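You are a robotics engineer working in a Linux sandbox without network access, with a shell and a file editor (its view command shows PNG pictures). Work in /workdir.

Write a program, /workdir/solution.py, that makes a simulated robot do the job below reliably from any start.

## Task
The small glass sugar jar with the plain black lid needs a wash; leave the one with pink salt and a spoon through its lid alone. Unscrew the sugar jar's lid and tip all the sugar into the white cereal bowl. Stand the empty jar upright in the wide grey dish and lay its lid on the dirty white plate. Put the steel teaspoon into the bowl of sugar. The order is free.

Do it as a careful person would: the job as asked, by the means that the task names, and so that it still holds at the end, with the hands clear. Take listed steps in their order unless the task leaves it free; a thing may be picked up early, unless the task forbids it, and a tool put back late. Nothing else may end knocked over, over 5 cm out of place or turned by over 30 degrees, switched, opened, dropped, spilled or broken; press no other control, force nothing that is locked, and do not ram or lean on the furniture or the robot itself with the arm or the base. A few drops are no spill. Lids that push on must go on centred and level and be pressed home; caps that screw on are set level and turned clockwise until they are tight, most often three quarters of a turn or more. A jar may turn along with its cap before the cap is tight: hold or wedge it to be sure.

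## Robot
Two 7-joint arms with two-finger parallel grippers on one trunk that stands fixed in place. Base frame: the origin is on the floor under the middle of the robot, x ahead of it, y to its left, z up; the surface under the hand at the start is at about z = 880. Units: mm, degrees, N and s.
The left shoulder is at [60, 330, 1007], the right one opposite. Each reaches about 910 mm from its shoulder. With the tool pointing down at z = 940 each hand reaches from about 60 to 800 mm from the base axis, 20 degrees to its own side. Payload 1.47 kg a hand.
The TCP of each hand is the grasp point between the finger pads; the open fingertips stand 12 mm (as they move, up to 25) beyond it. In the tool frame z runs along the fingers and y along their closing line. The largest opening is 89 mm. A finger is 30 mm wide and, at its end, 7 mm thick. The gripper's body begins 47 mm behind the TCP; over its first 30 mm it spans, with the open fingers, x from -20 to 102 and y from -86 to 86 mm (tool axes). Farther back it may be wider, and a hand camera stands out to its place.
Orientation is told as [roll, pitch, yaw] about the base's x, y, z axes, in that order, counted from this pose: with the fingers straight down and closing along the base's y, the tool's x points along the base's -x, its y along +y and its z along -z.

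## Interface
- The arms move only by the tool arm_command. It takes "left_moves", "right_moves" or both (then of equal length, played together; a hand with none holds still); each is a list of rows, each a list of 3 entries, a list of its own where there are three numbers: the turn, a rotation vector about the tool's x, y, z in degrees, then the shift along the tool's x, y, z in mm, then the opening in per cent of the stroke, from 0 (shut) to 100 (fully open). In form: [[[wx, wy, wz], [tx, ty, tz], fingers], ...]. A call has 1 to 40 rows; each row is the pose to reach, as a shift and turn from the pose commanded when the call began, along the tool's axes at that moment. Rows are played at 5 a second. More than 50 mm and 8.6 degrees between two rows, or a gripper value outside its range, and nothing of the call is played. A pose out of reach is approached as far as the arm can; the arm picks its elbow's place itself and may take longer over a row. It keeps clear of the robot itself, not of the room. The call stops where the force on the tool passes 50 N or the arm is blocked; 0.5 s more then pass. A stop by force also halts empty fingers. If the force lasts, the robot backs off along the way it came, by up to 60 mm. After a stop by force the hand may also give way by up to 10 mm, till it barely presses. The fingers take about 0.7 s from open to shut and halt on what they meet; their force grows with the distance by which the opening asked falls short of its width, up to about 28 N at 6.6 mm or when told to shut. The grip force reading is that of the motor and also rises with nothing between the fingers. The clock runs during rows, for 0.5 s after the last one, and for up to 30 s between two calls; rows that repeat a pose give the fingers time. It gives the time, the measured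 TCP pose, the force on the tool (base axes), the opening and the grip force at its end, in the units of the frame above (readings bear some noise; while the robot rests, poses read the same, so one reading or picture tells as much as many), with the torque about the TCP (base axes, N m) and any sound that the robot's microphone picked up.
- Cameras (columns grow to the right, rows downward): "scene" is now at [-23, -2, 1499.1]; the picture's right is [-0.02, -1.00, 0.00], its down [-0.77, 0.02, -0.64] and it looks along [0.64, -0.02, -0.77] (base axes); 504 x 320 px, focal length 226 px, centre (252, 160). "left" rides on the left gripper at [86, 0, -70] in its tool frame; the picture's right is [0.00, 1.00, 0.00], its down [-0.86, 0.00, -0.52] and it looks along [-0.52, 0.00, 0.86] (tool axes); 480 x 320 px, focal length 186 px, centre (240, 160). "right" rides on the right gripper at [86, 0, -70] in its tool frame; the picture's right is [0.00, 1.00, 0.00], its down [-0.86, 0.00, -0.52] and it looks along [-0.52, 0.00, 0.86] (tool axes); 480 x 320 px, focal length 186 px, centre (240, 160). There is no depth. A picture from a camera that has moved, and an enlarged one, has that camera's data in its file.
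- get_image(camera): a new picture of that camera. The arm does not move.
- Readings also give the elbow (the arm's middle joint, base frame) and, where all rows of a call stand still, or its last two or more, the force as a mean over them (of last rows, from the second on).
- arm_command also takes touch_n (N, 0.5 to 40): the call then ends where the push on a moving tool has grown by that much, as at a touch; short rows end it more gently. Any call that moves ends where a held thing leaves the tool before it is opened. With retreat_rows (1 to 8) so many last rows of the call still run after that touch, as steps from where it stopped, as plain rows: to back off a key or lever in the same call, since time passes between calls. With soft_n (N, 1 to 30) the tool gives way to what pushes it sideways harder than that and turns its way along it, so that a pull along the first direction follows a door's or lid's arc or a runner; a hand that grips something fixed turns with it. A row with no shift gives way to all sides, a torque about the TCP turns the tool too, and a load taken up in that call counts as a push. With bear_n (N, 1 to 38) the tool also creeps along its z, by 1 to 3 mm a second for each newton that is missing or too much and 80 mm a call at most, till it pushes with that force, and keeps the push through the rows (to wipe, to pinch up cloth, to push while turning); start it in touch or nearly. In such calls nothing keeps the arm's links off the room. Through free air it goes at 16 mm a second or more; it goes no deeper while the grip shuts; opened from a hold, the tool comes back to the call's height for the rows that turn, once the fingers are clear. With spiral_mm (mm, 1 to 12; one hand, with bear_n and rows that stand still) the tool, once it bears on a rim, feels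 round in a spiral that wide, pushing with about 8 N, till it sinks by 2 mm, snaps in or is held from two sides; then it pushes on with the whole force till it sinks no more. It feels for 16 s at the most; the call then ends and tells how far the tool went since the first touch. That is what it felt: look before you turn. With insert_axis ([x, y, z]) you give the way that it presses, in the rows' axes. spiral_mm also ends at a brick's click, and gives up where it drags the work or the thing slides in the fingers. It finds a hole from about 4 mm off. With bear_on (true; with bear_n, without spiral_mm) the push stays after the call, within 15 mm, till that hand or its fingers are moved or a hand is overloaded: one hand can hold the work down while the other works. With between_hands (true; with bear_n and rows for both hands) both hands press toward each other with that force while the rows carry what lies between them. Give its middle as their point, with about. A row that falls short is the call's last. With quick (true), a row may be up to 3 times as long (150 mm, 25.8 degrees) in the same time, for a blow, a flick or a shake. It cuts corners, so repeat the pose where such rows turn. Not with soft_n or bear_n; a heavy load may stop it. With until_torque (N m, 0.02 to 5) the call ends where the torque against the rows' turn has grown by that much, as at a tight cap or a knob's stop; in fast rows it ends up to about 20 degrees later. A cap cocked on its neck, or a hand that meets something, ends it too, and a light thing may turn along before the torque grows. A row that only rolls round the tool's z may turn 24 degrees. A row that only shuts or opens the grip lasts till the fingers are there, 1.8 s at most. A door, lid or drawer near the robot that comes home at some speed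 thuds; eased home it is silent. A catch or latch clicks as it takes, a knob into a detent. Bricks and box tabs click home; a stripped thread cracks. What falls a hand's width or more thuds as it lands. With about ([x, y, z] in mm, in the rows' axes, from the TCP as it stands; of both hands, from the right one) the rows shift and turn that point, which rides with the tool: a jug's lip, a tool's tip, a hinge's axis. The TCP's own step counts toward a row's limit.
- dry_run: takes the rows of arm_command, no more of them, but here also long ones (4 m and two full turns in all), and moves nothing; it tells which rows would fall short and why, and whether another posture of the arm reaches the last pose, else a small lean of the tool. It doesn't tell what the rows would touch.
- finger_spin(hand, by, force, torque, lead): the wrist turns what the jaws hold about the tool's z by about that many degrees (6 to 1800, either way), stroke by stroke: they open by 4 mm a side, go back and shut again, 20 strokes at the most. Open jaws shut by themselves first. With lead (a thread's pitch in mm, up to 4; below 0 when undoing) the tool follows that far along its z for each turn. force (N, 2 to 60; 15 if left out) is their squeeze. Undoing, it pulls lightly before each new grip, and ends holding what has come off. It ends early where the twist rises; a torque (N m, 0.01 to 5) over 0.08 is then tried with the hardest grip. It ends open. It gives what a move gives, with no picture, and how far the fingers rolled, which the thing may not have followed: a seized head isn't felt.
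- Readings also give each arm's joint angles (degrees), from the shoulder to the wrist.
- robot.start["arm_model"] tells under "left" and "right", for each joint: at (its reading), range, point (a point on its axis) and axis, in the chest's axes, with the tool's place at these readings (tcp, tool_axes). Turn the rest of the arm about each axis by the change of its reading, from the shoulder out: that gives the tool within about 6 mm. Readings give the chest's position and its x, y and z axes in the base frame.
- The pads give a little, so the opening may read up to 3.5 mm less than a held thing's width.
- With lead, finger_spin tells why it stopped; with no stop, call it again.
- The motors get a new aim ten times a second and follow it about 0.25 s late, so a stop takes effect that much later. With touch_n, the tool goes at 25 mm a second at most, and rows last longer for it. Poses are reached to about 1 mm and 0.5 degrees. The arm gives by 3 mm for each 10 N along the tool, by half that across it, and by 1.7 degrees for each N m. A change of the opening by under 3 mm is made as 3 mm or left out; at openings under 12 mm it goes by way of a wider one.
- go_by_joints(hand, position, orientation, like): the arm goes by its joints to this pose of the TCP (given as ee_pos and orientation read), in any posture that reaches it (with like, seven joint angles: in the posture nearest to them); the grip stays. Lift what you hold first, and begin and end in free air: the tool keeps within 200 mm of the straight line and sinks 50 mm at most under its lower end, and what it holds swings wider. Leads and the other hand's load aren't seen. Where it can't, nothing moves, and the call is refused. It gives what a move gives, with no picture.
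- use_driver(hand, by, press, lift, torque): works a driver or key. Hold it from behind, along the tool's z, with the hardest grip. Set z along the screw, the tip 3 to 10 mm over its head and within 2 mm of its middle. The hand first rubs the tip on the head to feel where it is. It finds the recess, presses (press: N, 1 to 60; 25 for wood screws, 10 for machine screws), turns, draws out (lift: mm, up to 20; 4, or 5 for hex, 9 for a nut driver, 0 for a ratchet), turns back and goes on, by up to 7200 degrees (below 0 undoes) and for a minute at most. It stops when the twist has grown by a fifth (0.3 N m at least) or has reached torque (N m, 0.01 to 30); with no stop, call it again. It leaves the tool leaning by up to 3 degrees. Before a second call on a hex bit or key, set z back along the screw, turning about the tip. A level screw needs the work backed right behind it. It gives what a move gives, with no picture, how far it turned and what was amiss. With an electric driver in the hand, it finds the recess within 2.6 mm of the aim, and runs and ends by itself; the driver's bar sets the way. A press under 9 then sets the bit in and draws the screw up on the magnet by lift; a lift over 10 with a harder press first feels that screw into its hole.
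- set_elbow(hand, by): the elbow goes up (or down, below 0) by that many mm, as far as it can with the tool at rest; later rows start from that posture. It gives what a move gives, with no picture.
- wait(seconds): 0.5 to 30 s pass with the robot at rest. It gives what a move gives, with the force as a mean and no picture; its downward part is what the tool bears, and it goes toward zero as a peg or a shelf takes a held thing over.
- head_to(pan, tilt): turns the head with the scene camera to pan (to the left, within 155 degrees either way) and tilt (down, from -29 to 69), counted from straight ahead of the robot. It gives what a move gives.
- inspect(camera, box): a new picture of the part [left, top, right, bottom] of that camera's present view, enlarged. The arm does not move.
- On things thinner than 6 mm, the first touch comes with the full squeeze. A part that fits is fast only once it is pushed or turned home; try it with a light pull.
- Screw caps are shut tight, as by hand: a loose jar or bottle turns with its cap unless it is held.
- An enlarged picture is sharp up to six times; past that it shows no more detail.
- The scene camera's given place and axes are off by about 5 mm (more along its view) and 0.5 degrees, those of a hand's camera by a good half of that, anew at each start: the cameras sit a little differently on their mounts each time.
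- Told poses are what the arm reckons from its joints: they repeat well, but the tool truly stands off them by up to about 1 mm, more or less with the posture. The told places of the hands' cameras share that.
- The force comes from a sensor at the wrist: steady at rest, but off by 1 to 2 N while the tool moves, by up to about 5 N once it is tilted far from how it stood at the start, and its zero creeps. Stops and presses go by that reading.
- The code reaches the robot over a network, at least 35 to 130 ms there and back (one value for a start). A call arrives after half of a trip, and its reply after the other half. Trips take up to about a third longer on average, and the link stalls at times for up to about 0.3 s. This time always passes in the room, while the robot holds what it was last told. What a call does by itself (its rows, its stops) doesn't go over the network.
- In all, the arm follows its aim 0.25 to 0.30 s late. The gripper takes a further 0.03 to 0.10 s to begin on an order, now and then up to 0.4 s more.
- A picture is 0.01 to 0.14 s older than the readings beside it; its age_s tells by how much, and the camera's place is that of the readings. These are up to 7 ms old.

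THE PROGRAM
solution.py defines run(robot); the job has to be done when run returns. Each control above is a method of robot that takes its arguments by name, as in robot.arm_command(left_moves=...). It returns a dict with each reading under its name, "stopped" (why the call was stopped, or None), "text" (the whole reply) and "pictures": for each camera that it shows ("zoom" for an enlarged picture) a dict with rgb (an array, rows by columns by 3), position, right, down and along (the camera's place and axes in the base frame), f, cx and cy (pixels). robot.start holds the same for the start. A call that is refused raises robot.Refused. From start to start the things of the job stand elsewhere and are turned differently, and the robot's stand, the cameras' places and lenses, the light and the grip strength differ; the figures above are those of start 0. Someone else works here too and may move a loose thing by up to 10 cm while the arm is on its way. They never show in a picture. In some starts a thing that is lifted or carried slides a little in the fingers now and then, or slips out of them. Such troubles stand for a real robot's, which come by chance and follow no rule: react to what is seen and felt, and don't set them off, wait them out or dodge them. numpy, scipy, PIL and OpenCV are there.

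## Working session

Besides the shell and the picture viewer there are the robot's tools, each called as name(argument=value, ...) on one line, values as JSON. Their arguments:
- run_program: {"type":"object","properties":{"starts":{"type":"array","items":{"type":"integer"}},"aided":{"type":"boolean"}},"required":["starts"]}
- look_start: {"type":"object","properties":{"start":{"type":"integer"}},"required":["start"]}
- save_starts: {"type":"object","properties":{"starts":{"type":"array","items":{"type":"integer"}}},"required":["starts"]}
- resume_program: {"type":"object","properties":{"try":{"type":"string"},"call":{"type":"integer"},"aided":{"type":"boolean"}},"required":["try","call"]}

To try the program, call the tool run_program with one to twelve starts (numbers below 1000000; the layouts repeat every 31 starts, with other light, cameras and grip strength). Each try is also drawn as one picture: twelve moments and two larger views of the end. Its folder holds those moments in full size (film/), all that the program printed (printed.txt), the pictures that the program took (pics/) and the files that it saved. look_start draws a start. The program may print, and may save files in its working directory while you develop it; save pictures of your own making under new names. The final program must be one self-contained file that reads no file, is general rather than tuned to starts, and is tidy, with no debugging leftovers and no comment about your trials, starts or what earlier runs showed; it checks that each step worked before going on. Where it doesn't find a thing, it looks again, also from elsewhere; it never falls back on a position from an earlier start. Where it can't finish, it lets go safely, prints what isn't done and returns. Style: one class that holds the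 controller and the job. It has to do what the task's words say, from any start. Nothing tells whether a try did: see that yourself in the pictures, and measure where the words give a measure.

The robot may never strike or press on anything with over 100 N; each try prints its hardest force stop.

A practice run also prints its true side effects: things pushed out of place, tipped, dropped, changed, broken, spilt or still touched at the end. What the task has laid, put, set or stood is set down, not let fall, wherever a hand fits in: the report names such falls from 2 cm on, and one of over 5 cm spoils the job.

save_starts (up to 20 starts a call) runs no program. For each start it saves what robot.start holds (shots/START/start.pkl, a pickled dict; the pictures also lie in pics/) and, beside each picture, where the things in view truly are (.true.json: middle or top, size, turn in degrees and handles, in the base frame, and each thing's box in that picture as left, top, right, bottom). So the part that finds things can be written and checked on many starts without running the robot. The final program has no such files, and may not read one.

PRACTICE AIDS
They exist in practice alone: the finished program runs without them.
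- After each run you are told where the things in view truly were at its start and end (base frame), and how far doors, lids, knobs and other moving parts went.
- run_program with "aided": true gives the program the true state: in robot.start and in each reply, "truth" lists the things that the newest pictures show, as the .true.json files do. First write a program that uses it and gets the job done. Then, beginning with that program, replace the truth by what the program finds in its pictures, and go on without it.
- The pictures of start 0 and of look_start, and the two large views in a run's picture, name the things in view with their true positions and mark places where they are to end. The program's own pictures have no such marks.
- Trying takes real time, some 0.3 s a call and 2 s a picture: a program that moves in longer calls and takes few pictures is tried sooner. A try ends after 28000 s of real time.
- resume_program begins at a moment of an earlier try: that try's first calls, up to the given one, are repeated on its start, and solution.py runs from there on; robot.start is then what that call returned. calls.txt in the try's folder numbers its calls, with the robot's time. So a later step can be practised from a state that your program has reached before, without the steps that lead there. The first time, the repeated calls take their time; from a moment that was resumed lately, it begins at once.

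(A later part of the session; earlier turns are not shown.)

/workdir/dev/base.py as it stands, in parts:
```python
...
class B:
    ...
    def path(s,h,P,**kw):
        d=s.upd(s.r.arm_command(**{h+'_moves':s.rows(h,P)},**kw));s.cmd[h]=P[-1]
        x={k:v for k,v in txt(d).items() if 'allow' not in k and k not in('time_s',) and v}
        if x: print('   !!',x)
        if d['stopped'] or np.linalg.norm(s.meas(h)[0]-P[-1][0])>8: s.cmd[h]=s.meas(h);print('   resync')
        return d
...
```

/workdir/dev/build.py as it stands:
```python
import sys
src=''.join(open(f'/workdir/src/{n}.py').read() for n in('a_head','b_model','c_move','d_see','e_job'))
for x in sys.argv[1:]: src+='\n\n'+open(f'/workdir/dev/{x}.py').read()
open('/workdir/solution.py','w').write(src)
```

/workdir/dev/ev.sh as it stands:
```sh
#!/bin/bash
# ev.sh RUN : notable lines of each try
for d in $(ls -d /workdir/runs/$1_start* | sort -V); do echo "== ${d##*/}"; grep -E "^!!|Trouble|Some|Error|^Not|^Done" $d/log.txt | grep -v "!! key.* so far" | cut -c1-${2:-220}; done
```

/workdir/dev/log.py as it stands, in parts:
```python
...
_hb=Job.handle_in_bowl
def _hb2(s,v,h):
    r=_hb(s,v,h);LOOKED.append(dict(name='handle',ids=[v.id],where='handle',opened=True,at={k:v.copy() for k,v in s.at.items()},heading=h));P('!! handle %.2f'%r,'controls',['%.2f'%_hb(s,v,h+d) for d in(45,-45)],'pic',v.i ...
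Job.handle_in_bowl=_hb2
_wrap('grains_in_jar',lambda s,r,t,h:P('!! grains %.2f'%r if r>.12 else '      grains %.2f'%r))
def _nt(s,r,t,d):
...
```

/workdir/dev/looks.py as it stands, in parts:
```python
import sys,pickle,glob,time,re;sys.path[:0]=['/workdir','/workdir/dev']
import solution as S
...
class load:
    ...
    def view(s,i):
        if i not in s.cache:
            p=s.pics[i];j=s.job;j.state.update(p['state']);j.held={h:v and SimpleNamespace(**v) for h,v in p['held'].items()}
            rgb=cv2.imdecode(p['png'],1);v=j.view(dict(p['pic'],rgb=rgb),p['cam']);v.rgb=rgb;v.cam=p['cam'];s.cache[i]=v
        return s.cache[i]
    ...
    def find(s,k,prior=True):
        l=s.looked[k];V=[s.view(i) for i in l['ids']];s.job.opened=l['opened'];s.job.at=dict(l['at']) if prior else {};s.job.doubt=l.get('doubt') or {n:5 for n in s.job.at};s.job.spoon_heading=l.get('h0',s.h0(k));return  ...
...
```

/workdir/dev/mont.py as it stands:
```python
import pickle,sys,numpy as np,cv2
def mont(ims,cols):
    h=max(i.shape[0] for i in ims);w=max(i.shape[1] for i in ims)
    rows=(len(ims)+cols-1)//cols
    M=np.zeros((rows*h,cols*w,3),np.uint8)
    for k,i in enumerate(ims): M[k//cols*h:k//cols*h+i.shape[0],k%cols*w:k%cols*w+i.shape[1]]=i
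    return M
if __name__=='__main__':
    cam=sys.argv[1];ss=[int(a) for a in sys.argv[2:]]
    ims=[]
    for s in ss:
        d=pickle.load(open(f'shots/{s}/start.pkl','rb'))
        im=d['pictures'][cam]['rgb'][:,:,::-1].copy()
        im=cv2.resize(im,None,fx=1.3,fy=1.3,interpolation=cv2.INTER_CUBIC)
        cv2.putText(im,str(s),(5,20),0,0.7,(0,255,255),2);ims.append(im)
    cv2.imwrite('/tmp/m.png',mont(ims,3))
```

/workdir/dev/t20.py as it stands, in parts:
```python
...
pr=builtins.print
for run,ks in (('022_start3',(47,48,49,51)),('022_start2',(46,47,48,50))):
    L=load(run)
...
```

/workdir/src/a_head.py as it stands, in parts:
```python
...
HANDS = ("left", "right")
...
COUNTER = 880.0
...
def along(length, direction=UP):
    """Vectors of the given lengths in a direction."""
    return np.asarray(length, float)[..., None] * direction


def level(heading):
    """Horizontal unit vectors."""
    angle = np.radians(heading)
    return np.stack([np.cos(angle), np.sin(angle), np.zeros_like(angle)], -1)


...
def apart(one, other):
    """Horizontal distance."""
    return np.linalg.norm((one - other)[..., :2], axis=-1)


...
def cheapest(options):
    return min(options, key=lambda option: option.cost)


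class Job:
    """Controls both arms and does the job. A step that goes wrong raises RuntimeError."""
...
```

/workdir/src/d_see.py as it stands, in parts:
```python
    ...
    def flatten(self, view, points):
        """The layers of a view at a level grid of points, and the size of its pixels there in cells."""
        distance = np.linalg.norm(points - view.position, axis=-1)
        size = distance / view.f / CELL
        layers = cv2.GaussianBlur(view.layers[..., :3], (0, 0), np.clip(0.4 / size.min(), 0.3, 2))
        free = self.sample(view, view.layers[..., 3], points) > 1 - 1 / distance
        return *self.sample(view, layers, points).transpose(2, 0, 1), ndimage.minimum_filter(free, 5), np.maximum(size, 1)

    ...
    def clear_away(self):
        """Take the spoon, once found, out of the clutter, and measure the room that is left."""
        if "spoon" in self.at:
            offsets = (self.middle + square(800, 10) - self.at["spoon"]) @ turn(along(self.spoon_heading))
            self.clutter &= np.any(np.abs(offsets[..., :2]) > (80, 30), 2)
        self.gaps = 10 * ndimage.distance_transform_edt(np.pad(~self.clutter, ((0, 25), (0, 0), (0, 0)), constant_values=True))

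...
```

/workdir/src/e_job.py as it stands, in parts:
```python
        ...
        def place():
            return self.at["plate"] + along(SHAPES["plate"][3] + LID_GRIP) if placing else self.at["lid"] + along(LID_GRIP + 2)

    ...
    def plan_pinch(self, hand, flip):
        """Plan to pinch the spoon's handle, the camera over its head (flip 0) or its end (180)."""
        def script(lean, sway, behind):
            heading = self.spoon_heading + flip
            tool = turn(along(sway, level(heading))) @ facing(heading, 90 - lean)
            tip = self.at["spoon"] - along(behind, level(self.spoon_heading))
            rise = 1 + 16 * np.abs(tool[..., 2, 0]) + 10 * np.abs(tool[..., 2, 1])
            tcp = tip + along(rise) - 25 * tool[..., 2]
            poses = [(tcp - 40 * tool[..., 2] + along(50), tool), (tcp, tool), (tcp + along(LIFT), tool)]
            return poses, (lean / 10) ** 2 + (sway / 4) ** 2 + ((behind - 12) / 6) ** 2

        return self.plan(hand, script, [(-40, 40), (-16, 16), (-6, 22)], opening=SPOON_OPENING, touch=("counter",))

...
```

```bash
cd /workdir; bash dev/ev.sh 023 2>&1 | cut -c1-150 | grep -v "poor spoon.*survey\|FAULT"
```

```text
== 023_start1
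!! INJECT drop lid [482.1, -9.5, 1030.8] 123.2
Trouble: the lid slipped out of the left hand.
!! poor jar err [4.0, -4.0] 0 score 0.46 shown 1.00 21 unscrew/hold_jar/close_in
!! INJECT drop spoon [434.7, 27.0, 988.0] 320.4
Trouble: the spoon slipped out of the right hand.
!! MOVED spoon [462.0, 68.0, 887.0] [459.0, 77.0, 887.0] 13 t 351.8 hand dist before [579, 110] after [579, 74] ['fetch_spoon', 'close_in', '_mvf', 'g
!! MOVED spoon [459.0, 77.0, 887.0] [454.0, 93.0, 887.0] 13 t 351.8 hand dist before [573, 74] after [573, 74] ['run', 'run', 'fetch_spoon', 'close_in
!! poor spoon err [5.4, -12.8] 5.0 score 0.49 shown 0.85 49 fetch_spoon/close_in
!! MOVED spoon [454.0, 93.0, 887.0] [435.0, 151.0, 887.0] 0 t 353.4 hand dist before [563, 78] after [563, 44] ['fetch_spoon', 'close_in', '_mvf', 'g'
!! poor spoon err [-11.1, -17.7] -8.0 score 0.25 shown 0.62 50 fetch_spoon/close_in
Trouble: the right hand missed the spoon.
!! handle 0.87 controls ['0.22', '0.36'] pic 80
Done 410.2
== 023_start2
!! INJECT drop lid [501.1, 55.5, 1039.0] 122.6
Trouble: the lid slipped out of the left hand.
!! stopped 279.7 stopped in row 9 (right hand): the held thing left the tool; the commanded pose is now the measured one
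Trouble: the spoon slipped out of the right hand.
!! handle 0.82 controls ['0.17', '0.28'] pic 71
Done 332.6
== 023_start4
!! INJECT drop lid [476.4, 108.9, 1036.1] 101.2
!! key 102.2 heard thud
Trouble: the lid slipped out of the right hand.
!! poor lid err [1.1, 12.3] 0 score 0.67 shown 1.00 16 fetch_lid/close_in
!! INJECT drop jar [428.8, -225.2, 1066.7] 220.6
Trouble: the jar slipped out of the left hand.
!! handle 0.82 controls ['0.06', '0.06'] pic 63
Done 320.6
== 023_start5
!! INJECT drop lid [703.4, 253.1, 1038.3] 96.9
!! key 98.6 heard thud
Trouble: the lid slipped out of the left hand.
!! key 104.0 left hand out of reach, approached as far as the arm can row 2 (row 2: the arm is stretched; short by 7.0 mm and 0.0 degrees)
!! stopped 193.7 stopped in row 5 (right hand): the held thing left the tool; the commanded pose is now the measured one
Trouble: the jar slipped out of the right hand.
!! grains 0.15
!! INJECT drop jar [447.3, -428.3, 1066.8] 260.2
Trouble: the jar slipped out of the left hand.
!! handle 0.75 controls ['0.20', '0.08'] pic 80
Done 362.2
== 023_start7
!! INJECT drop lid [551.4, 94.7, 1030.8] 97.0
Trouble: the lid slipped out of the left hand.
!! INJECT drop spoon [528.1, 127.4, 991.1] 297.1
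Trouble: the spoon slipped out of the right hand.
!! poor spoon err [-3.2, -0.9] -3.2 score 0.43 shown 0.66 45 fetch_spoon/close_in
!! handle 0.86 controls ['0.14', '0.14'] pic 66
Done 356.5
== 023_start8
!! INJECT drop lid [538.4, -15.6, 1030.6] 131.7
!! key 132.8 heard thud
Trouble: the lid slipped out of the left hand.
!! INJECT drop spoon [524.8, 75.3, 1007.4] 299.6
Trouble: the spoon slipped out of the right hand.
!! handle 0.07 controls ['0.09', '0.06'] pic 62
!! handle 0.04 controls ['0.05', '0.08'] pic 63
!! handle 0.16 controls ['0.08', '0.20'] pic 64
!! handle 0.06 controls ['0.13', '0.08'] pic 65
!! handle 0.25 controls ['0.11', '0.34'] pic 66
!! handle 0.04 controls ['0.09', '0.08'] pic 67
!! handle 0.21 controls ['0.17', '0.12'] pic 68
!! handle 0.64 controls ['0.22', '0.14'] pic 69
!! handle 0.09 controls ['0.06', '0.45'] pic 70
!! handle 0.07 controls ['0.11', '0.07'] pic 62
!! handle 0.03 controls ['0.31', '0.05'] pic 63
!! handle 0.08 controls ['0.05', '0.16'] pic 64
!! handle 0.13 controls ['0.08', '0.06'] pic 65
!! handle 0.11 controls ['0.06', '0.25'] pic 66
!! handle 0.25 controls ['0.14', '0.07'] pic 67
!! handle 0.27 controls ['0.07', '0.11'] pic 68
!! handle 0.64 controls ['0.18', '0.21'] pic 69
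!! handle 0.10 controls ['0.06', '0.13'] pic 70
!! handle 0.09 controls ['0.09', '0.07'] pic 62
!! handle 0.12 controls ['0.53', '0.04'] pic 63
!! handle 0.04 controls ['0.07', '0.07'] pic 64
!! handle 0.13 controls ['0.10', '0.13'] pic 65
!! handle 0.07 controls ['0.03', '0.19'] pic 66
!! handle 0.10 controls ['0.27', '0.25'] pic 67
!! handle 0.07 controls ['0.06', '0.27'] pic 68
!! handle 0.00 controls ['0.25', '0.64'] pic 69
!! handle 0.06 controls ['0.04', '0.10'] pic 70
!! handle 0.11 controls ['0.25', '0.09'] pic 62
!! handle 0.53 controls ['0.30', '0.05'] pic 63
!! handle 0.07 controls ['0.07', '0.08'] pic 64
!! handle 0.05 controls ['0.19', '0.13'] pic 65
!! handle 0.04 controls ['0.06', '0.11'] pic 66
!! handle 0.15 controls ['0.08', '0.09'] pic 67
!! handle 0.06 controls ['0.09', '0.17'] pic 68
!! handle 0.18 controls ['0.27', '0.22'] pic 69
!! handle 0.04 controls ['0.03', '0.06'] pic 70
!! handle 0.10 controls ['0.39', '0.11'] pic 62
!! handle 0.30 controls ['0.16', '0.31'] pic 63
!! handle 0.07 controls ['0.09', '0.05'] pic 64
!! handle 0.10 controls ['0.18', '0.08'] pic 65
!! handle 0.06 controls ['0.09', '0.06'] pic 66
!! handle 0.27 controls ['0.16', '0.14'] pic 67
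!! handle 0.08 controls ['0.12', '0.07'] pic 68
!! handle 0.25 controls ['0.40', '0.18'] pic 69
!! handle 0.03 controls ['0.02', '0.06'] pic 70
!! handle 0.27 controls ['0.50', '0.09'] pic 62
!! handle 0.29 controls ['0.06', '0.53'] pic 63
!! handle 0.07 controls ['0.24', '0.07'] pic 64
!! handle 0.19 controls ['0.11', '0.10'] pic 65
!! handle 0.08 controls ['0.10', '0.03'] pic 66
!! handle 0.08 controls ['0.18', '0.27'] pic 67
!! handle 0.12 controls ['0.17', '0.06'] pic 68
!! handle 0.27 controls ['0.43', '0.25'] pic 69
!! handle 0.02 controls ['0.00', '0.04'] pic 70
!! handle 0.39 controls ['0.54', '0.25'] pic 62
!! handle 0.16 controls ['0.04', '0.30'] pic 63
!! handle 0.13 controls ['0.73', '0.07'] pic 64
!! handle 0.11 controls ['0.05', '0.19'] pic 65
!! handle 0.10 controls ['0.26', '0.06'] pic 66
!! handle 0.18 controls ['0.23', '0.08'] pic 67
!! handle 0.16 controls ['0.24', '0.09'] pic 68
!! handle 0.43 controls ['0.50', '0.27'] pic 69
!! handle 0.00 controls ['0.00', '0.03'] pic 70
!! handle 0.54 controls ['0.23', '0.39'] pic 62
!! handle 0.04 controls ['0.03', '0.16'] pic 63
!! handle 0.56 controls ['0.88', '0.09'] pic 64
!! handle 0.07 controls ['0.07', '0.18'] pic 65
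!! handle 0.17 controls ['0.55', '0.09'] pic 66
!! handle 0.19 controls ['0.22', '0.16'] pic 67
!! handle 0.18 controls ['0.23', '0.12'] pic 68
!! handle 0.50 controls ['0.09', '0.40'] pic 69
!! handle 0.00 controls ['0.78', '0.02'] pic 70
!! handle 0.42 controls ['0.07', '0.50'] pic 62
!! handle 0.04 controls ['0.07', '0.06'] pic 63
!! handle 0.87 controls ['0.87', '0.24'] pic 64
!! handle 0.06 controls ['0.08', '0.11'] pic 65
!! handle 0.55 controls ['0.50', '0.10'] pic 66
!! handle 0.23 controls ['0.17', '0.18'] pic 67
!! handle 0.24 controls ['0.17', '0.17'] pic 68
!! handle 0.25 controls ['0.02', '0.43'] pic 69
!! handle 0.28 controls ['0.74', '0.00'] pic 70
!! handle 0.08 controls ['0.06', '0.54'] pic 62
!! handle 0.07 controls ['0.08', '0.04'] pic 63
!! handle 0.88 controls ['0.20', '0.73'] pic 64
!! handle 0.07 controls ['0.08', '0.05'] pic 65
!! handle 0.50 controls ['0.34', '0.26'] pic 66
!! handle 0.17 controls ['0.08', '0.23'] pic 67
!! handle 0.17 controls ['0.12', '0.24'] pic 68
!! handle 0.08 controls ['0.14', '0.50'] pic 69
!! handle 0.78 controls ['0.45', '0.00'] pic 70
!! handle 0.05 controls ['0.07', '0.23'] pic 62
!! handle 0.08 controls ['0.05', '0.03'] pic 63
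!! handle 0.25 controls ['0.16', '0.88'] pic 64
!! handle 0.08 controls ['0.06', '0.07'] pic 65
!! handle 0.36 controls ['0.25', '0.55'] pic 66
!! handle 0.08 controls ['0.07', '0.22'] pic 67
!! handle 0.12 controls ['0.11', '0.23'] pic 68
!! handle 0.06 controls ['0.21', '0.09'] pic 69
!! handle 0.74 controls ['0.13', '0.78'] pic 70
!! handle 0.07 controls ['0.07', '0.07'] pic 62
!! handle 0.07 controls ['0.04', '0.07'] pic 63
!! handle 0.15 controls ['0.07', '0.87'] pic 64
!! handle 0.07 controls ['0.13', '0.08'] pic 65
!! handle 0.34 controls ['0.19', '0.50'] pic 66
!! handle 0.08 controls ['0.25', '0.17'] pic 67
!! handle 0.11 controls ['0.27', '0.17'] pic 68
!! handle 0.14 controls ['0.64', '0.02'] pic 69
!! handle 0.30 controls ['0.10', '0.74'] pic 70
Trouble: the spoon was not found.
!! handle 0.07 controls ['0.08', '0.10'] pic 72
!! handle 0.04 controls ['0.09', '0.07'] pic 73
!! handle 0.17 controls ['0.06', '0.17'] pic 74
!! handle 0.19 controls ['0.09', '0.52'] pic 75
!! handle 0.07 controls ['0.13', '0.10'] pic 76
!! handle 0.16 controls ['0.20', '0.15'] pic 77
!! handle 0.04 controls ['0.07', '0.10'] pic 78
!! handle 0.09 controls ['0.08', '0.28'] pic 79
!! handle 0.59 controls ['0.00', '0.05'] pic 80
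!! handle 0.09 controls ['0.11', '0.06'] pic 72
!! handle 0.04 controls ['0.35', '0.04'] pic 73
!! handle 0.06 controls ['0.04', '0.17'] pic 74
!! handle 0.09 controls ['0.08', '0.19'] pic 75
!! handle 0.18 controls ['0.13', '0.11'] pic 76
!! handle 0.31 controls ['0.09', '0.09'] pic 77
!! handle 0.17 controls ['0.11', '0.07'] pic 78
!! handle 0.13 controls ['0.03', '0.09'] pic 79
!! handle 0.50 controls ['0.26', '0.22'] pic 80
!! handle 0.09 controls ['0.11', '0.09'] pic 72
!! handle 0.26 controls ['0.49', '0.03'] pic 73
!! handle 0.05 controls ['0.05', '0.06'] pic 74
!! handle 0.08 controls ['0.05', '0.14'] pic 75
!! handle 0.12 controls ['0.10', '0.18'] pic 76
!! handle 0.08 controls ['0.09', '0.31'] pic 77
!! handle 0.01 controls ['0.31', '0.17'] pic 78
!! handle 0.04 controls ['0.00', '0.13'] pic 79
!! handle 0.25 controls ['0.19', '0.59'] pic 80
!! handle 0.11 controls ['0.25', '0.08'] pic 72
!! handle 0.49 controls ['0.36', '0.09'] pic 73
!! handle 0.05 controls ['0.07', '0.06'] pic 74
!! handle 0.04 controls ['0.08', '0.09'] pic 75
!! handle 0.13 controls ['0.13', '0.13'] pic 76
!! handle 0.09 controls ['0.19', '0.20'] pic 77
!! handle 0.18 controls ['0.10', '0.07'] pic 78
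!! handle 0.02 controls ['0.02', '0.08'] pic 79
!! handle 0.26 controls ['0.19', '0.00'] pic 80
!! handle 0.11 controls ['0.40', '0.11'] pic 72
!! handle 0.36 controls ['0.10', '0.35'] pic 73
!! handle 0.05 controls ['0.12', '0.04'] pic 74
!! handle 0.06 controls ['0.08', '0.08'] pic 75
!! handle 0.10 controls ['0.17', '0.13'] pic 76
!! handle 0.10 controls ['0.19', '0.09'] pic 77
!! handle 0.31 controls ['0.13', '0.11'] pic 78
!! handle 0.01 controls ['0.01', '0.03'] pic 79
!! handle 0.19 controls ['0.38', '0.26'] pic 80
!! handle 0.29 controls ['0.53', '0.11'] pic 72
!! handle 0.19 controls ['0.08', '0.49'] pic 73
!! handle 0.07 controls ['0.19', '0.05'] pic 74
!! handle 0.08 controls ['0.11', '0.05'] pic 75
!! handle 0.17 controls ['0.11', '0.10'] pic 76
!! handle 0.19 controls ['0.18', '0.09'] pic 77
!! handle 0.11 controls ['0.28', '0.31'] pic 78
!! handle 0.02 controls ['0.00', '0.00'] pic 79
!! handle 0.23 controls ['0.45', '0.19'] pic 80
!! handle 0.40 controls ['0.57', '0.25'] pic 72
!! handle 0.08 controls ['0.03', '0.36'] pic 73
!! handle 0.12 controls ['0.45', '0.07'] pic 74
!! handle 0.11 controls ['0.43', '0.08'] pic 75
!! handle 0.11 controls ['0.05', '0.13'] pic 76
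!! handle 0.11 controls ['0.25', '0.19'] pic 77
!! handle 0.20 controls ['0.24', '0.10'] pic 78
!! handle 0.01 controls ['0.25', '0.02'] pic 79
!! handle 0.45 controls ['0.28', '0.19'] pic 80
!! handle 0.57 controls ['0.21', '0.40'] pic 72
!! handle 0.03 controls ['0.03', '0.10'] pic 73
!! handle 0.45 controls ['0.72', '0.12'] pic 74
!! handle 0.20 controls ['0.62', '0.08'] pic 75
!! handle 0.11 controls ['0.05', '0.17'] pic 76
!! handle 0.18 controls ['0.33', '0.19'] pic 77
!! handle 0.28 controls ['0.12', '0.13'] pic 78
!! handle 0.00 controls ['0.72', '0.01'] pic 79
!! handle 0.34 controls ['0.00', '0.38'] pic 80
!! handle 0.40 controls ['0.06', '0.53'] pic 72
!! handle 0.03 controls ['0.05', '0.08'] pic 73
!! handle 0.72 controls ['0.65', '0.19'] pic 74
!! handle 0.62 controls ['0.45', '0.11'] pic 75
!! handle 0.05 controls ['0.10', '0.11'] pic 76
!! handle 0.33 controls ['0.14', '0.18'] pic 77
!! handle 0.15 controls ['0.11', '0.28'] pic 78
!! handle 0.42 controls ['0.72', '0.00'] pic 79
!! handle 0.10 controls ['0.02', '0.45'] pic 80
!! handle 0.10 controls ['0.10', '0.57'] pic 72
!! handle 0.05 controls ['0.07', '0.03'] pic 73
!! handle 0.72 controls ['0.17', '0.45'] pic 74
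!! handle 0.48 controls ['0.52', '0.43'] pic 75
!! handle 0.08 controls ['0.10', '0.05'] pic 76
!! handle 0.23 controls ['0.15', '0.25'] pic 77
!! handle 0.12 controls ['0.10', '0.24'] pic 78
!! handle 0.72 controls ['0.28', '0.25'] pic 79
!! handle 0.00 controls ['0.05', '0.28'] pic 80
!! handle 0.06 controls ['0.06', '0.21'] pic 72
!! handle 0.06 controls ['0.04', '0.03'] pic 73
!! handle 0.27 controls ['0.17', '0.72'] pic 74
!! handle 0.52 controls ['0.19', '0.62'] pic 75
!! handle 0.10 controls ['0.11', '0.05'] pic 76
!! handle 0.15 controls ['0.09', '0.33'] pic 77
!! handle 0.07 controls ['0.07', '0.12'] pic 78
!! handle 0.71 controls ['0.09', '0.72'] pic 79
!! handle 0.05 controls ['0.22', '0.00'] pic 80
!! handle 0.10 controls ['0.09', '0.06'] pic 72
!! handle 0.07 controls ['0.03', '0.05'] pic 73
!! handle 0.16 controls ['0.06', '0.65'] pic 74
!! handle 0.37 controls ['0.14', '0.45'] pic 75
!! handle 0.11 controls ['0.18', '0.10'] pic 76
!! handle 0.12 controls ['0.31', '0.14'] pic 77
!! handle 0.10 controls ['0.17', '0.11'] pic 78
!! handle 0.19 controls ['0.13', '0.72'] pic 79
!! handle 0.18 controls ['0.59', '0.02'] pic 80
Trouble: the spoon was not found.
!! handle 0.05 controls ['0.09', '0.10'] pic 82
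!! handle 0.05 controls ['0.07', '0.07'] pic 83
!! handle 0.22 controls ['0.06', '0.18'] pic 84
!! handle 0.23 controls ['0.08', '0.39'] pic 85
!! handle 0.08 controls ['0.12', '0.13'] pic 86
!! handle 0.22 controls ['0.14', '0.14'] pic 87
!! handle 0.04 controls ['0.08', '0.10'] pic 88
!! handle 0.11 controls ['0.09', '0.30'] pic 89
!! handle 0.46 controls ['0.00', '0.07'] pic 90
!! handle 0.08 controls ['0.09', '0.06'] pic 82
!! handle 0.04 controls ['0.44', '0.05'] pic 83
!! handle 0.06 controls ['0.04', '0.22'] pic 84
!! handle 0.08 controls ['0.07', '0.23'] pic 85
!! handle 0.12 controls ['0.08', '0.09'] pic 86
!! handle 0.26 controls ['0.06', '0.13'] pic 87
!! handle 0.14 controls ['0.11', '0.09'] pic 88
!! handle 0.11 controls ['0.05', '0.10'] pic 89
!! handle 0.25 controls ['0.34', '0.33'] pic 90
!! handle 0.09 controls ['0.12', '0.07'] pic 82
!! handle 0.19 controls ['0.48', '0.05'] pic 83
!! handle 0.05 controls ['0.02', '0.06'] pic 84
!! handle 0.07 controls ['0.06', '0.17'] pic 85
!! handle 0.09 controls ['0.09', '0.12'] pic 86
!! handle 0.06 controls ['0.10', '0.26'] pic 87
!! handle 0.00 controls ['0.22', '0.14'] pic 88
!! handle 0.05 controls ['0.02', '0.11'] pic 89
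!! handle 0.16 controls ['0.23', '0.46'] pic 90
!! handle 0.09 controls ['0.25', '0.09'] pic 82
!! handle 0.44 controls ['0.45', '0.07'] pic 83
!! handle 0.04 controls ['0.06', '0.06'] pic 84
!! handle 0.06 controls ['0.07', '0.08'] pic 85
!! handle 0.09 controls ['0.21', '0.12'] pic 86
!! handle 0.06 controls ['0.14', '0.14'] pic 87
!! handle 0.14 controls ['0.09', '0.08'] pic 88
!! handle 0.04 controls ['0.04', '0.09'] pic 89
< truncated lines 311-458 >
...ntrols ['0.06', '0.07'] pic 93
!! handle 0.69 controls ['0.58', '0.33'] pic 94
!! handle 0.36 controls ['0.47', '0.10'] pic 95
!! handle 0.05 controls ['0.09', '0.14'] pic 96
!! handle 0.25 controls ['0.18', '0.19'] pic 97
!! handle 0.10 controls ['0.11', '0.22'] pic 98
!! handle 0.36 controls ['0.68', '0.00'] pic 99
!! handle 0.25 controls ['0.03', '0.43'] pic 100
!! handle 0.11 controls ['0.07', '0.61'] pic 92
!! handle 0.05 controls ['0.07', '0.06'] pic 93
!! handle 0.58 controls ['0.21', '0.63'] pic 94
!! handle 0.47 controls ['0.46', '0.22'] pic 95
!! handle 0.08 controls ['0.07', '0.05'] pic 96
!! handle 0.21 controls ['0.14', '0.25'] pic 97
!! handle 0.11 controls ['0.11', '0.11'] pic 98
!! handle 0.68 controls ['0.35', '0.07'] pic 99
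!! handle 0.00 controls ['0.05', '0.25'] pic 100
!! handle 0.06 controls ['0.06', '0.18'] pic 92
!! handle 0.07 controls ['0.04', '0.05'] pic 93
!! handle 0.33 controls ['0.17', '0.69'] pic 94
!! handle 0.46 controls ['0.24', '0.41'] pic 95
!! handle 0.09 controls ['0.08', '0.05'] pic 96
!! handle 0.14 controls ['0.14', '0.25'] pic 97
!! handle 0.10 controls ['0.10', '0.09'] pic 98
!! handle 0.62 controls ['0.12', '0.67'] pic 99
!! handle 0.04 controls ['0.20', '0.00'] pic 100
!! handle 0.07 controls ['0.07', '0.05'] pic 92
!! handle 0.07 controls ['0.05', '0.06'] pic 93
!! handle 0.21 controls ['0.07', '0.58'] pic 94
!! handle 0.36 controls ['0.16', '0.47'] pic 95
!! handle 0.08 controls ['0.16', '0.09'] pic 96
!! handle 0.13 controls ['0.28', '0.18'] pic 97
!! handle 0.11 controls ['0.16', '0.11'] pic 98
!! handle 0.22 controls ['0.09', '0.68'] pic 99
!! handle 0.14 controls ['0.49', '0.03'] pic 100
Trouble: the spoon was not found.
!! handle 0.05 controls ['0.08', '0.09'] pic 102
!! handle 0.03 controls ['0.07', '0.08'] pic 103
!! handle 0.14 controls ['0.16', '0.26'] pic 104
!! handle 0.21 controls ['0.11', '0.45'] pic 105
!! handle 0.08 controls ['0.13', '0.13'] pic 106
!! handle 0.20 controls ['0.18', '0.11'] pic 107
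!! handle 0.05 controls ['0.13', '0.12'] pic 108
!! handle 0.08 controls ['0.08', '0.39'] pic 109
!! handle 0.63 controls ['0.09', '0.04'] pic 110
!! handle 0.08 controls ['0.11', '0.06'] pic 102
!! handle 0.06 controls ['0.44', '0.03'] pic 103
!! handle 0.16 controls ['0.06', '0.14'] pic 104
!! handle 0.11 controls ['0.07', '0.23'] pic 105
!! handle 0.15 controls ['0.07', '0.08'] pic 106
!! handle 0.34 controls ['0.08', '0.09'] pic 107
!! handle 0.19 controls ['0.16', '0.06'] pic 108
!! handle 0.10 controls ['0.05', '0.09'] pic 109
!! handle 0.63 controls ['0.16', '0.25'] pic 110
!! handle 0.10 controls ['0.10', '0.07'] pic 102
!! handle 0.12 controls ['0.64', '0.03'] pic 103
!! handle 0.04 controls ['0.06', '0.09'] pic 104
!! handle 0.07 controls ['0.05', '0.21'] pic 105
!! handle 0.08 controls ['0.12', '0.15'] pic 106
!! handle 0.08 controls ['0.06', '0.34'] pic 107
!! handle 0.00 controls ['0.27', '0.19'] pic 108
!! handle 0.05 controls ['0.02', '0.10'] pic 109
!! handle 0.12 controls ['0.29', '0.63'] pic 110
!! handle 0.11 controls ['0.26', '0.08'] pic 102
!! handle 0.64 controls ['0.43', '0.07'] pic 103
!! handle 0.06 controls ['0.08', '0.16'] pic 104
!! handle 0.06 controls ['0.09', '0.11'] pic 105
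!! handle 0.10 controls ['0.20', '0.13'] pic 106
!! handle 0.07 controls ['0.10', '0.18'] pic 107
!! handle 0.16 controls ['0.08', '0.13'] pic 108
!! handle 0.02 controls ['0.03', '0.08'] pic 109
!! handle 0.29 controls ['0.34', '0.09'] pic 110
!! handle 0.10 controls ['0.41', '0.11'] pic 102
!! handle 0.43 controls ['0.13', '0.44'] pic 103
!! handle 0.05 controls ['0.11', '0.06'] pic 104
!! handle 0.05 controls ['0.11', '0.07'] pic 105
!! handle 0.12 controls ['0.12', '0.07'] pic 106
!! handle 0.09 controls ['0.18', '0.08'] pic 107
!! handle 0.27 controls ['0.12', '0.16'] pic 108
!! handle 0.02 controls ['0.02', '0.05'] pic 109
!! handle 0.22 controls ['0.38', '0.16'] pic 110
!! handle 0.29 controls ['0.48', '0.10'] pic 102
!! handle 0.26 controls ['0.06', '0.64'] pic 103
!! handle 0.08 controls ['0.22', '0.06'] pic 104
!! handle 0.11 controls ['0.13', '0.05'] pic 105
!! handle 0.20 controls ['0.10', '0.12'] pic 106
!! handle 0.18 controls ['0.15', '0.06'] pic 107
!! handle 0.12 controls ['0.20', '0.27'] pic 108
!! handle 0.03 controls ['0.00', '0.02'] pic 109
!! handle 0.34 controls ['0.48', '0.29'] pic 110
!! handle 0.41 controls ['0.58', '0.26'] pic 102
!! handle 0.07 controls ['0.03', '0.43'] pic 103
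!! handle 0.11 controls ['0.47', '0.08'] pic 104
!! handle 0.10 controls ['0.28', '0.09'] pic 105
!! handle 0.10 controls ['0.04', '0.20'] pic 106
!! handle 0.18 controls ['0.26', '0.10'] pic 107
!! handle 0.18 controls ['0.14', '0.08'] pic 108
!! handle 0.00 controls ['0.14', '0.03'] pic 109
!! handle 0.48 controls ['0.34', '0.34'] pic 110
!! handle 0.58 controls ['0.21', '0.41'] pic 102
!! handle 0.04 controls ['0.03', '0.13'] pic 103
!! handle 0.47 controls ['0.81', '0.11'] pic 104
!! handle 0.27 controls ['0.50', '0.11'] pic 105
!! handle 0.10 controls ['0.05', '0.12'] pic 106
!! handle 0.16 controls ['0.30', '0.18'] pic 107
!! handle 0.20 controls ['0.14', '0.12'] pic 108
!! handle 0.00 controls ['0.73', '0.02'] pic 109
!! handle 0.35 controls ['0.25', '0.38'] pic 110
!! handle 0.38 controls ['0.05', '0.48'] pic 102
!! handle 0.03 controls ['0.05', '0.06'] pic 103
!! handle 0.81 controls ['0.68', '0.22'] pic 104
!! handle 0.36 controls ['0.50', '0.13'] pic 105
!! handle 0.04 controls ['0.13', '0.10'] pic 106
!! handle 0.30 controls ['0.15', '0.15'] pic 107
!! handle 0.14 controls ['0.16', '0.20'] pic 108
!! handle 0.16 controls ['0.80', '0.00'] pic 109
!! handle 0.25 controls ['0.02', '0.48'] pic 110
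!! handle 0.09 controls ['0.09', '0.58'] pic 102
!! handle 0.04 controls ['0.08', '0.03'] pic 103
!! handle 0.79 controls ['0.26', '0.47'] pic 104
!! handle 0.50 controls ['0.45', '0.28'] pic 105
!! handle 0.06 controls ['0.13', '0.04'] pic 106
!! handle 0.24 controls ['0.11', '0.26'] pic 107
!! handle 0.16 controls ['0.12', '0.14'] pic 108
!! handle 0.80 controls ['0.39', '0.14'] pic 109
!! handle 0.15 controls ['0.04', '0.34'] pic 110
!! handle 0.07 controls ['0.06', '0.21'] pic 102
!! handle 0.06 controls ['0.03', '0.03'] pic 103
!! handle 0.47 controls ['0.14', '0.81'] pic 104
!! handle 0.45 controls ['0.23', '0.50'] pic 105
!! handle 0.13 controls ['0.08', '0.05'] pic 106
!! handle 0.11 controls ['0.09', '0.30'] pic 107
!! handle 0.12 controls ['0.06', '0.14'] pic 108
!! handle 0.80 controls ['0.09', '0.73'] pic 109
!! handle 0.04 controls ['0.25', '0.25'] pic 110
!! handle 0.09 controls ['0.07', '0.05'] pic 102
!! handle 0.08 controls ['0.03', '0.05'] pic 103
!! handle 0.13 controls ['0.09', '0.68'] pic 104
!! handle 0.35 controls ['0.21', '0.50'] pic 105
!! handle 0.08 controls ['0.15', '0.13'] pic 106
!! handle 0.09 controls ['0.34', '0.15'] pic 107
!! handle 0.09 controls ['0.19', '0.16'] pic 108
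!! handle 0.25 controls ['0.10', '0.80'] pic 109
!! handle 0.12 controls ['0.63', '0.02'] pic 110
Trouble: the spoon was not found.
!! handle 0.06 controls ['0.09', '0.08'] pic 112
!! handle 0.05 controls ['0.11', '0.07'] pic 113
!! handle 0.18 controls ['0.06', '0.24'] pic 114
!! handle 0.07 controls ['0.12', '0.13'] pic 115
!! handle 0.23 controls ['0.08', '0.47'] pic 116
!! handle 0.07 controls ['0.23', '0.07'] pic 117
!! handle 0.18 controls ['0.22', '0.13'] pic 118
!! handle 0.65 controls ['0.12', '0.07'] pic 119
!! handle 0.08 controls ['0.05', '0.29'] pic 120
!! handle 0.09 controls ['0.11', '0.07'] pic 112
!! handle 0.07 controls ['0.34', '0.04'] pic 113
!! handle 0.06 controls ['0.06', '0.18'] pic 114
!! handle 0.19 controls ['0.09', '0.07'] pic 115
!! handle 0.08 controls ['0.07', '0.23'] pic 116
!! handle 0.23 controls ['0.20', '0.07'] pic 117
!! handle 0.26 controls ['0.09', '0.08'] pic 118
!! handle 0.65 controls ['0.17', '0.24'] pic 119
!! handle 0.05 controls ['0.04', '0.13'] pic 120
!! handle 0.11 controls ['0.12', '0.09'] pic 112
!! handle 0.11 controls ['0.46', '0.05'] pic 113
!! handle 0.05 controls ['0.06', '0.06'] pic 114
!! handle 0.12 controls ['0.11', '0.19'] pic 115
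!! handle 0.07 controls ['0.04', '0.18'] pic 116
!! handle 0.06 controls ['0.28', '0.22'] pic 117
!! handle 0.09 controls ['0.06', '0.26'] pic 118
!! handle 0.00 controls ['0.32', '0.65'] pic 119
!! handle 0.05 controls ['0.01', '0.05'] pic 120
!! handle 0.11 controls ['0.24', '0.09'] pic 112
!! handle 0.46 controls ['0.30', '0.11'] pic 113
!! handle 0.06 controls ['0.08', '0.06'] pic 114
!! handle 0.09 controls ['0.16', '0.12'] pic 115
!! handle 0.04 controls ['0.05', '0.08'] pic 116
!! handle 0.28 controls ['0.10', '0.23'] pic 117
!! handle 0.06 controls ['0.10', '0.22'] pic 118
!! handle 0.32 controls ['0.25', '0.12'] pic 119
!! handle 0.00 controls ['0.03', '0.05'] pic 120
!! handle 0.12 controls ['0.40', '0.11'] pic 112
!! handle 0.34 controls ['0.14', '0.34'] pic 113
!! handle 0.07 controls ['0.10', '0.06'] pic 114
!! handle 0.11 controls ['0.14', '0.09'] pic 115
!! handle 0.05 controls ['0.09', '0.07'] pic 116
!! handle 0.26 controls ['0.12', '0.20'] pic 117
!! handle 0.08 controls ['0.12', '0.09'] pic 118
!! handle 0.32 controls ['0.43', '0.17'] pic 119
!! handle 0.02 controls ['0.03', '0.04'] pic 120
!! handle 0.29 controls ['0.48', '0.12'] pic 112
!! handle 0.30 controls ['0.06', '0.46'] pic 113
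!! handle 0.08 controls ['0.19', '0.06'] pic 114
!! handle 0.16 controls ['0.09', '0.11'] pic 115
!! handle 0.09 controls ['0.11', '0.04'] pic 116
!! handle 0.09 controls ['0.16', '0.28'] pic 117
!! handle 0.12 controls ['0.18', '0.06'] pic 118
!! handle 0.25 controls ['0.43', '0.32'] pic 119
!! handle 0.03 controls ['0.00', '0.01'] pic 120
!! handle 0.40 controls ['0.54', '0.24'] pic 112
!! handle 0.07 controls ['0.03', '0.30'] pic 113
!! handle 0.10 controls ['0.65', '0.08'] pic 114
!! handle 0.09 controls ['0.06', '0.16'] pic 115
!! handle 0.11 controls ['0.51', '0.05'] pic 116
!! handle 0.14 controls ['0.18', '0.10'] pic 117
!! handle 0.10 controls ['0.25', '0.10'] pic 118
!! handle 0.43 controls ['0.23', '0.25'] pic 119
!! handle 0.01 controls ['0.00', '0.03'] pic 120
!! handle 0.54 controls ['0.23', '0.40'] pic 112
!! handle 0.03 controls ['0.03', '0.14'] pic 113
!! handle 0.39 controls ['0.65', '0.10'] pic 114
!! handle 0.09 controls ['0.07', '0.14'] pic 115
!! handle 0.19 controls ['0.66', '0.09'] pic 116
!! handle 0.16 controls ['0.08', '0.12'] pic 117
!! handle 0.19 controls ['0.26', '0.12'] pic 118
!! handle 0.23 controls ['0.18', '0.43'] pic 119
!! handle 0.00 controls ['0.71', '0.03'] pic 120
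!! handle 0.38 controls ['0.06', '0.48'] pic 112
!! handle 0.03 controls ['0.06', '0.06'] pic 113
!! handle 0.65 controls ['0.83', '0.19'] pic 114
!! handle 0.06 controls ['0.13', '0.09'] pic 115
!! handle 0.66 controls ['0.44', '0.11'] pic 116
!! handle 0.18 controls ['0.10', '0.16'] pic 117
!! handle 0.26 controls ['0.17', '0.18'] pic 118
!! handle 0.18 controls ['0.04', '0.43'] pic 119
!! handle 0.57 controls ['0.68', '0.00'] pic 120
!! handle 0.08 controls ['0.08', '0.54'] pic 112
!! handle 0.04 controls ['0.07', '0.03'] pic 113
!! handle 0.83 controls ['0.24', '0.65'] pic 114
!! handle 0.08 controls ['0.13', '0.06'] pic 115
!! handle 0.52 controls ['0.47', '0.51'] pic 116
!! handle 0.10 controls ['0.07', '0.18'] pic 117
!! handle 0.23 controls ['0.13', '0.25'] pic 118
!! handle 0.09 controls ['0.07', '0.23'] pic 119
!! handle 0.71 controls ['0.29', '0.00'] pic 120
!! handle 0.08 controls ['0.07', '0.23'] pic 112
!! handle 0.07 controls ['0.04', '0.03'] pic 113
!! handle 0.24 controls ['0.18', '0.65'] pic 114
!! handle 0.13 controls ['0.07', '0.07'] pic 115
!! handle 0.47 controls ['0.23', '0.66'] pic 116
!! handle 0.08 controls ['0.07', '0.08'] pic 117
!! handle 0.17 controls ['0.08', '0.26'] pic 118
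!! handle 0.05 controls ['0.24', '0.18'] pic 119
!! handle 0.68 controls ['0.13', '0.71'] pic 120
!! handle 0.08 controls ['0.09', '0.06'] pic 112
!! handle 0.05 controls ['0.05', '0.06'] pic 113
!! handle 0.15 controls ['0.06', '0.83'] pic 114
!! handle 0.07 controls ['0.19', '0.13'] pic 115
!! handle 0.40 controls ['0.18', '0.44'] pic 116
!! handle 0.07 controls ['0.22', '0.10'] pic 117
!! handle 0.13 controls ['0.26', '0.17'] pic 118
!! handle 0.16 controls ['0.65', '0.04'] pic 119
!! handle 0.22 controls ['0.05', '0.68'] pic 120
Trouble: the spoon was not found.
Not done: the spoon is not in the bowl.
Done 971.2
== 023_start9
!! INJECT drop lid [552.1, 83.1, 1031.0] 127.2
Trouble: the lid slipped out of the left hand.
Trouble: the left hand has no safe way to the lid.
Trouble: the left hand has no safe way to the lid.
Trouble: the left hand has no safe way to the lid.
Trouble: the left hand has no safe way to the lid.
Trouble: the left hand has no safe way to the lid.
Trouble: the left hand has no safe way to the lid.
Not done: the lid is not on the plate, the sugar is not in the bowl, the jar is not in the dish, the spoon is not in the bowl.
Done 187.9
== 023_start10
!! INJECT drop lid [668.7, 224.9, 1042.2] 102.8
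!! key 103.8 heard thud
Trouble: the lid slipped out of the left hand.
!! poor lid err [-0.3, 12.4] 0 score 0.68 shown 1.00 16 fetch_lid/close_in
Trouble: the left hand fell short: out of reach.
!! INJECT drop jar [476.3, 16.4, 1066.1] 238.4
Trouble: the jar slipped out of the left hand.
!! poor jar err [10.5, 40.0] 0 score 0.25 shown 3.00 32 survey
!! poor jar err [14.1, -22.8] 0 score 0.29 shown 4.86 35 survey
!! poor jar err [16.0, -9.7] 0 score 0.32 shown 6.86 36 survey
!! poor jar err [-347.3, 511.3] 0 score 0.50 shown 6.73 37 survey
!! poor jar err [16.0, -9.7] 0 score 0.32 shown 8.00 38 survey
!! poor jar err [-347.4, 511.2] 0 score 0.58 shown 8.70 39 survey
!! poor jar err [-362.9, 390.3] 0 score 0.29 shown 1.00 40 hold_jar/approach
Trouble: the jar is no longer where it was.
!! poor jar err [-345.2, 487.3] 0 score 0.45 shown 0.21 44 survey
!! poor jar err [-357.6, 394.8] 0 score 0.33 shown 1.00 47 hold_jar/approach
Trouble: the jar is no longer where it was.
!! poor jar err [-341.8, 505.1] 0 score 0.33 shown 0.20 51 survey
!! poor jar err [-342.6, 505.6] 0 score 0.46 shown 0.20 54 survey
!! poor jar err [-361.1, 511.3] 0 score 0.33 shown 1.00 55 hold_jar/approach
Trouble: the jar is no longer where it was.
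!! poor jar err [-378.1, 499.2] 0 score 0.33 shown 0.09 59 survey
!! poor jar err [-377.2, 499.5] 0 score 0.45 shown 0.09 62 survey
!! poor jar err [-359.9, 392.5] 0 score 0.33 shown 1.00 63 hold_jar/approach
Trouble: the jar is no longer where it was.
!! poor jar err [-346.8, 514.9] 0 score 0.47 shown 0.20 67 survey
!! poor jar err [-360.3, 392.4] 0 score 0.33 shown 1.00 70 hold_jar/approach
Trouble: the jar is no longer where it was.
!! poor jar err [-348.2, 504.6] 0 score 0.45 shown 0.20 74 survey
!! poor jar err [-358.6, 393.4] 0 score 0.34 shown 1.00 77 hold_jar/approach
Trouble: the jar is no longer where it was.
Not done: the jar is not in the dish, the spoon is not in the bowl.
Done 493.5
```

```bash
cd /workdir
python - <<'E'
p='dev/log.py';s=open(p).read()
s=s.replace("    r=_hb(s,v,h);LOOKED","    r=_hb(s,v,h)\n    if sys._getframe(1).f_code.co_name!='dip_spoon': return r\n    LOOKED")
open(p,'w').write(s)
E
python dev/build.py log aid
grep -A14 "Trouble: the lid" runs/023_start5/log.txt | cut -c1-120 | grep -c . ; grep "fetch_lid\|lay_lid\|set_down" runs/023_start5/log.txt | grep -v true | cut -c1-130 | head -8; sed -n '/use lid/,/find .* lid lay_lid/p' runs/023_start5/log.txt | grep -v "find\|true\|plan" | cut -c1-120 | head -20
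cat > dev/t21.py <<'E'
import sys,glob,builtins;sys.path[:0]=['/workdir','/workdir/dev']
from looks import *
pr=builtins.print
def ms(self,view,points):
    light, warm, bare, free, _ = self.flatten(view, points + along(8))
    for height,radius in MASK:
        through = points + (view.position - points) * height / (view.position[2] - COUNTER)
        free &= apart(through, self.at["bowl"]) > radius
    old=self.flatten;self.flatten=lambda *a:(light,warm,bare,free,_)
    r=S.Job._ms(self,view,points);del self.flatten;return r
S.Job._ms=S.Job.match_spoon;S.Job.match_spoon=ms
for run,n in (('023_start8',3),('022_start2',3),('018_start70',3),('022_start3',3)):
    L=load(run);ks=[k for k,l in enumerate(L.looked) if l['name']=='spoon' and l['where']=='survey' and l['span']==125]
    if run=='018_start70': ks=[48,49]
    for k in ks[:n]:
        l=L.looked[k];o=[]
        for MASK in ([],[(15,55),(40,70),(62,80)],[(15,60),(40,76),(62,86)]):
            f=L.find(k);o+=['%.2f %s %d |'%(f.score,f.place[:2].round(),f.heading)]
        pr(run,k,len(l['ids']),*o,l.get('truth',{}).get('centre'),l.get('truth',{}).get('yaw'))
E
cd dev; python t21.py
```

```text
15
!! FAULT [('lid', 'unscrew/lay_lid/set_down', 0), ('jar', 'stand_jar/set_down', 0)] /workdir/runs/023_start5
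      find 9 plate unscrew/lay_lid/approach [704.4, 249.1, 880.0]  score 1.18 shown 2.27 off 4.3 0.1s
      find 15 lid fetch_lid/approach [704.3, 259.4, 880.0]  score 1.27 shown 2.74 off 4.9 0.1s
      find 16 lid fetch_lid/close_in [703.1, 260.1, 880.0]  score 1.06 shown 1.00 off 1.3 0.0s
      find 17 lid fetch_lid/close_in [701.8, 262.5, 880.0]  score 1.03 shown 1.00 off 3.9 0.0s
      find 18 plate lay_lid/approach [703.6, 248.6, 880.0]  score 1.10 shown 2.19 off 1.4 0.1s
      find 19 lid lay_lid [704.1, 251.5, 886.0]  score 1.04 shown 1.00 off 2.9 0.0s
      use lid/l:2 [-71.7, 0.1, 0.0] [4, 39, 3, 69, -2, 72, -64]
    142.7 _mvf left [691.5, 258.6, 962.7] F [0.4, 0.3, 0.6] T [-0.05, 0.06, -0.01] w 88.9 0.0 
    144.1 _mvf left [704.5, 259.0, 923.7] F [0.3, 0.2, 0.2] T [-0.04, 0.03, 0.0] w 88.9 0.1 
    145.6 _mvf left [704.3, 259.1, 901.1] F [0.6, 0.3, 0.3] T [-0.04, 0.08, -0.01] w 88.9 0.0 
    147.2 grip left [704.9, 258.2, 906.2] F [0.3, -1.0, 6.1] T [-0.01, 0.19, 0.01] w 68.0 27.8 
        inhand lid [4.2, -0.3, 10.3] 0 68.0
    148.3 _mvf left [704.4, 258.9, 923.3] F [0.3, 0.2, -0.3] T [-0.03, 0.04, -0.01] w 68.0 27.4 
        inhand lid [5.2, -0.3, 10.1] 1 67.7
    154.4 _mvf left [705.0, 248.8, 927.1] F [0.6, 0.1, -0.5] T [-0.02, 0.08, -0.01] w 67.7 26.8 
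      use plate/l:0 [52.1, -0.4, 0.0, 1.8, -4.5] [21, 41, -21, 71, 15, 71, 51]
        inhand lid [6.2, -0.5, 9.9] 1 67.7
    155.8 _mvf left [703.6, 247.9, 926.9] F [0.4, -0.1, 0.0] T [0.01, 0.06, -0.02] w 67.7 26.3 
        inhand lid [5.4, -0.8, 10.3] 0 67.7
    158.0 _mvf left [704.3, 248.3, 906.3] F [0.2, 0.3, 0.7] T [0.01, 0.04, 0.0] w 67.7 26.3 touch
    159.3 release left [704.3, 248.3, 906.3] F [0.3, 0.2, 0.0] T [-0.04, 0.04, -0.01] w 88.6 0.1 
    161.3 _mvf left [673.4, 252.0, 1004.4] F [0.3, 0.2, -0.4] T [-0.02, 0.05, -0.01] w 88.6 0.0 
023_start8 46 3 0.34 [555.  87.] -114 | 0.34 [507. 162.] 156 | 0.44 [541. 108.] -126 | [541.0, 132.0, 887.0] -114.0
023_start8 47 5 0.31 [544. 125.] -108 | 0.44 [546. 119.] 70 | 0.44 [545. 114.] -118 | [541.0, 132.0, 887.0] -114.0
023_start8 48 7 0.32 [547. 136.] -107 | 0.43 [549. 122.] 72 | 0.38 [545. 114.] -118 | [541.0, 132.0, 887.0] -114.0
022_start2 46 3 0.51 [522. 234.] -111 | 0.40 [443. 182.] -8 | 0.39 [445. 179.] -10 | [523.0, 230.0, 887.0] -114.0
022_start2 47 5 0.60 [520. 230.] -112 | 0.55 [519. 229.] -113 | 0.53 [520. 225.] -111 | [523.0, 230.0, 887.0] -114.0
022_start2 48 7 0.58 [520. 231.] -112 | 0.59 [519. 228.] -113 | 0.63 [520. 227.] -111 | [523.0, 230.0, 887.0] -114.0
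018_start70 48 3 0.39 [582.  75.] -44 | 0.43 [582.  75.] -43 | 0.43 [582.  75.] -43 | None None
018_start70 49 5 0.48 [583.  78.] -44 | 0.52 [583.  77.] -43 | 0.48 [583.  77.] -43 | None None
022_start3 47 3 0.25 [452.  54.] -168 | 0.27 [444.  60.] -178 | 0.31 [444.  60.] -171 | [384.0, 126.0, 928.0] -30.0
022_start3 48 5 0.27 [340. 230.] -89 | 0.42 [446.  63.] -165 | 0.49 [448.  62.] -159 | [384.0, 126.0, 928.0] -30.0
022_start3 49 7 0.27 [339. 237.] -89 | 0.34 [446.  63.] -165 | 0.42 [448.  62.] -159 | [384.0, 126.0, 928.0] -30.0
```

```bash
cd /workdir && cat > dev/t22.py <<'E'
import sys,glob,builtins;sys.path[:0]=['/workdir','/workdir/dev']
from looks import *
pr=builtins.print
S.print=lambda *a:None
L=load('022_start2');l=L.looked[46];j=L.job;L.view(l['ids'][0]);j.at=dict(l['at']);j.clutter=np.zeros((26,161,161),bool);j.clutter[0,0,0]=True;j.clear_away()
b=j.at['bowl']=np.array([450.,50,880]);j.at['plate']=np.array([700.,300,880]);j.at['lid']=j.at['plate']
for d in (85,95,105,120):
    o=[]
    for az,h in ((0,90),(0,-90),(-60,30),(-60,-150),(-90,0),(-45,90),(-45,0)):
        j.at['spoon']=b+d*level(float(az));j.spoon_heading=float(h)
        p=cheapest([j.plan_pinch(hd,f) for hd in HANDS for f in (0,180)]);o.append('%3.0f%s'%(p.cost,p.values.round().astype(int).tolist()))
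    pr(d,*o)
E
cd dev; python t22.py; cd ..; sed -i 's/((behind - 12) \/ 6) \*\* 2/((behind - 12) \/ 10) ** 2/; s/\[(-40, 40), (-16, 16), (-6, 22)\]/[(-40, 40), (-16, 16), (-6, 42)]/' src/e_job.py; python dev/build.py log aid; cd dev; python t22.py
```

```text
85 268[-36, -11, 22] 293[25, -16, 18] 196[-40, -16, 22] 405[-9, -3, 17] 187[-33, -15, 22]  12[17, 3, 22]  67[-33, 13, -6]
95  68[40, 16, 22]  68[40, -16, 22]  70[-39, -16, 22]  82[-25, 16, 22]  69[-38, -16, 22]   4[9, -1, 18]  27[-24, 6, -6]
105  24[23, 14, 22]  24[27, -13, 22]  25[24, 14, 22]  25[-18, 15, 22]  26[-24, -14, 22]   2[6, 0, 12]  11[14, -4, -1]
120   9[13, 7, 19]   9[11, -9, 16]   9[13, 8, 18]  10[-10, 8, 18]  10[11, 8, 17]   2[0, 0, 11]   4[9, -2, 8]
85  63[40, 15, 42]  63[40, -16, 42]  64[36, 16, 42]  83[39, -3, 42]  65[-40, -15, 42]   5[8, 0, 29]  60[-34, 11, -6]
95  28[30, 8, 42]  28[30, -8, 42]  29[26, 11, 42]  33[-18, 14, 42]  30[-30, -8, 42]   3[7, 1, 19]  21[26, -4, -6]
105  17[25, 5, 38]  17[21, -6, 40]  17[20, 6, 41]  18[-18, 9, 37]  18[-24, -5, 39]   2[4, 0, 15]   7[12, -1, -4]
120   8[14, 7, 23]   8[13, -7, 22]   8[16, 5, 24]   9[-9, 8, 23]   9[12, 6, 25]   2[2, 0, 11]   4[8, -2, 8]
```

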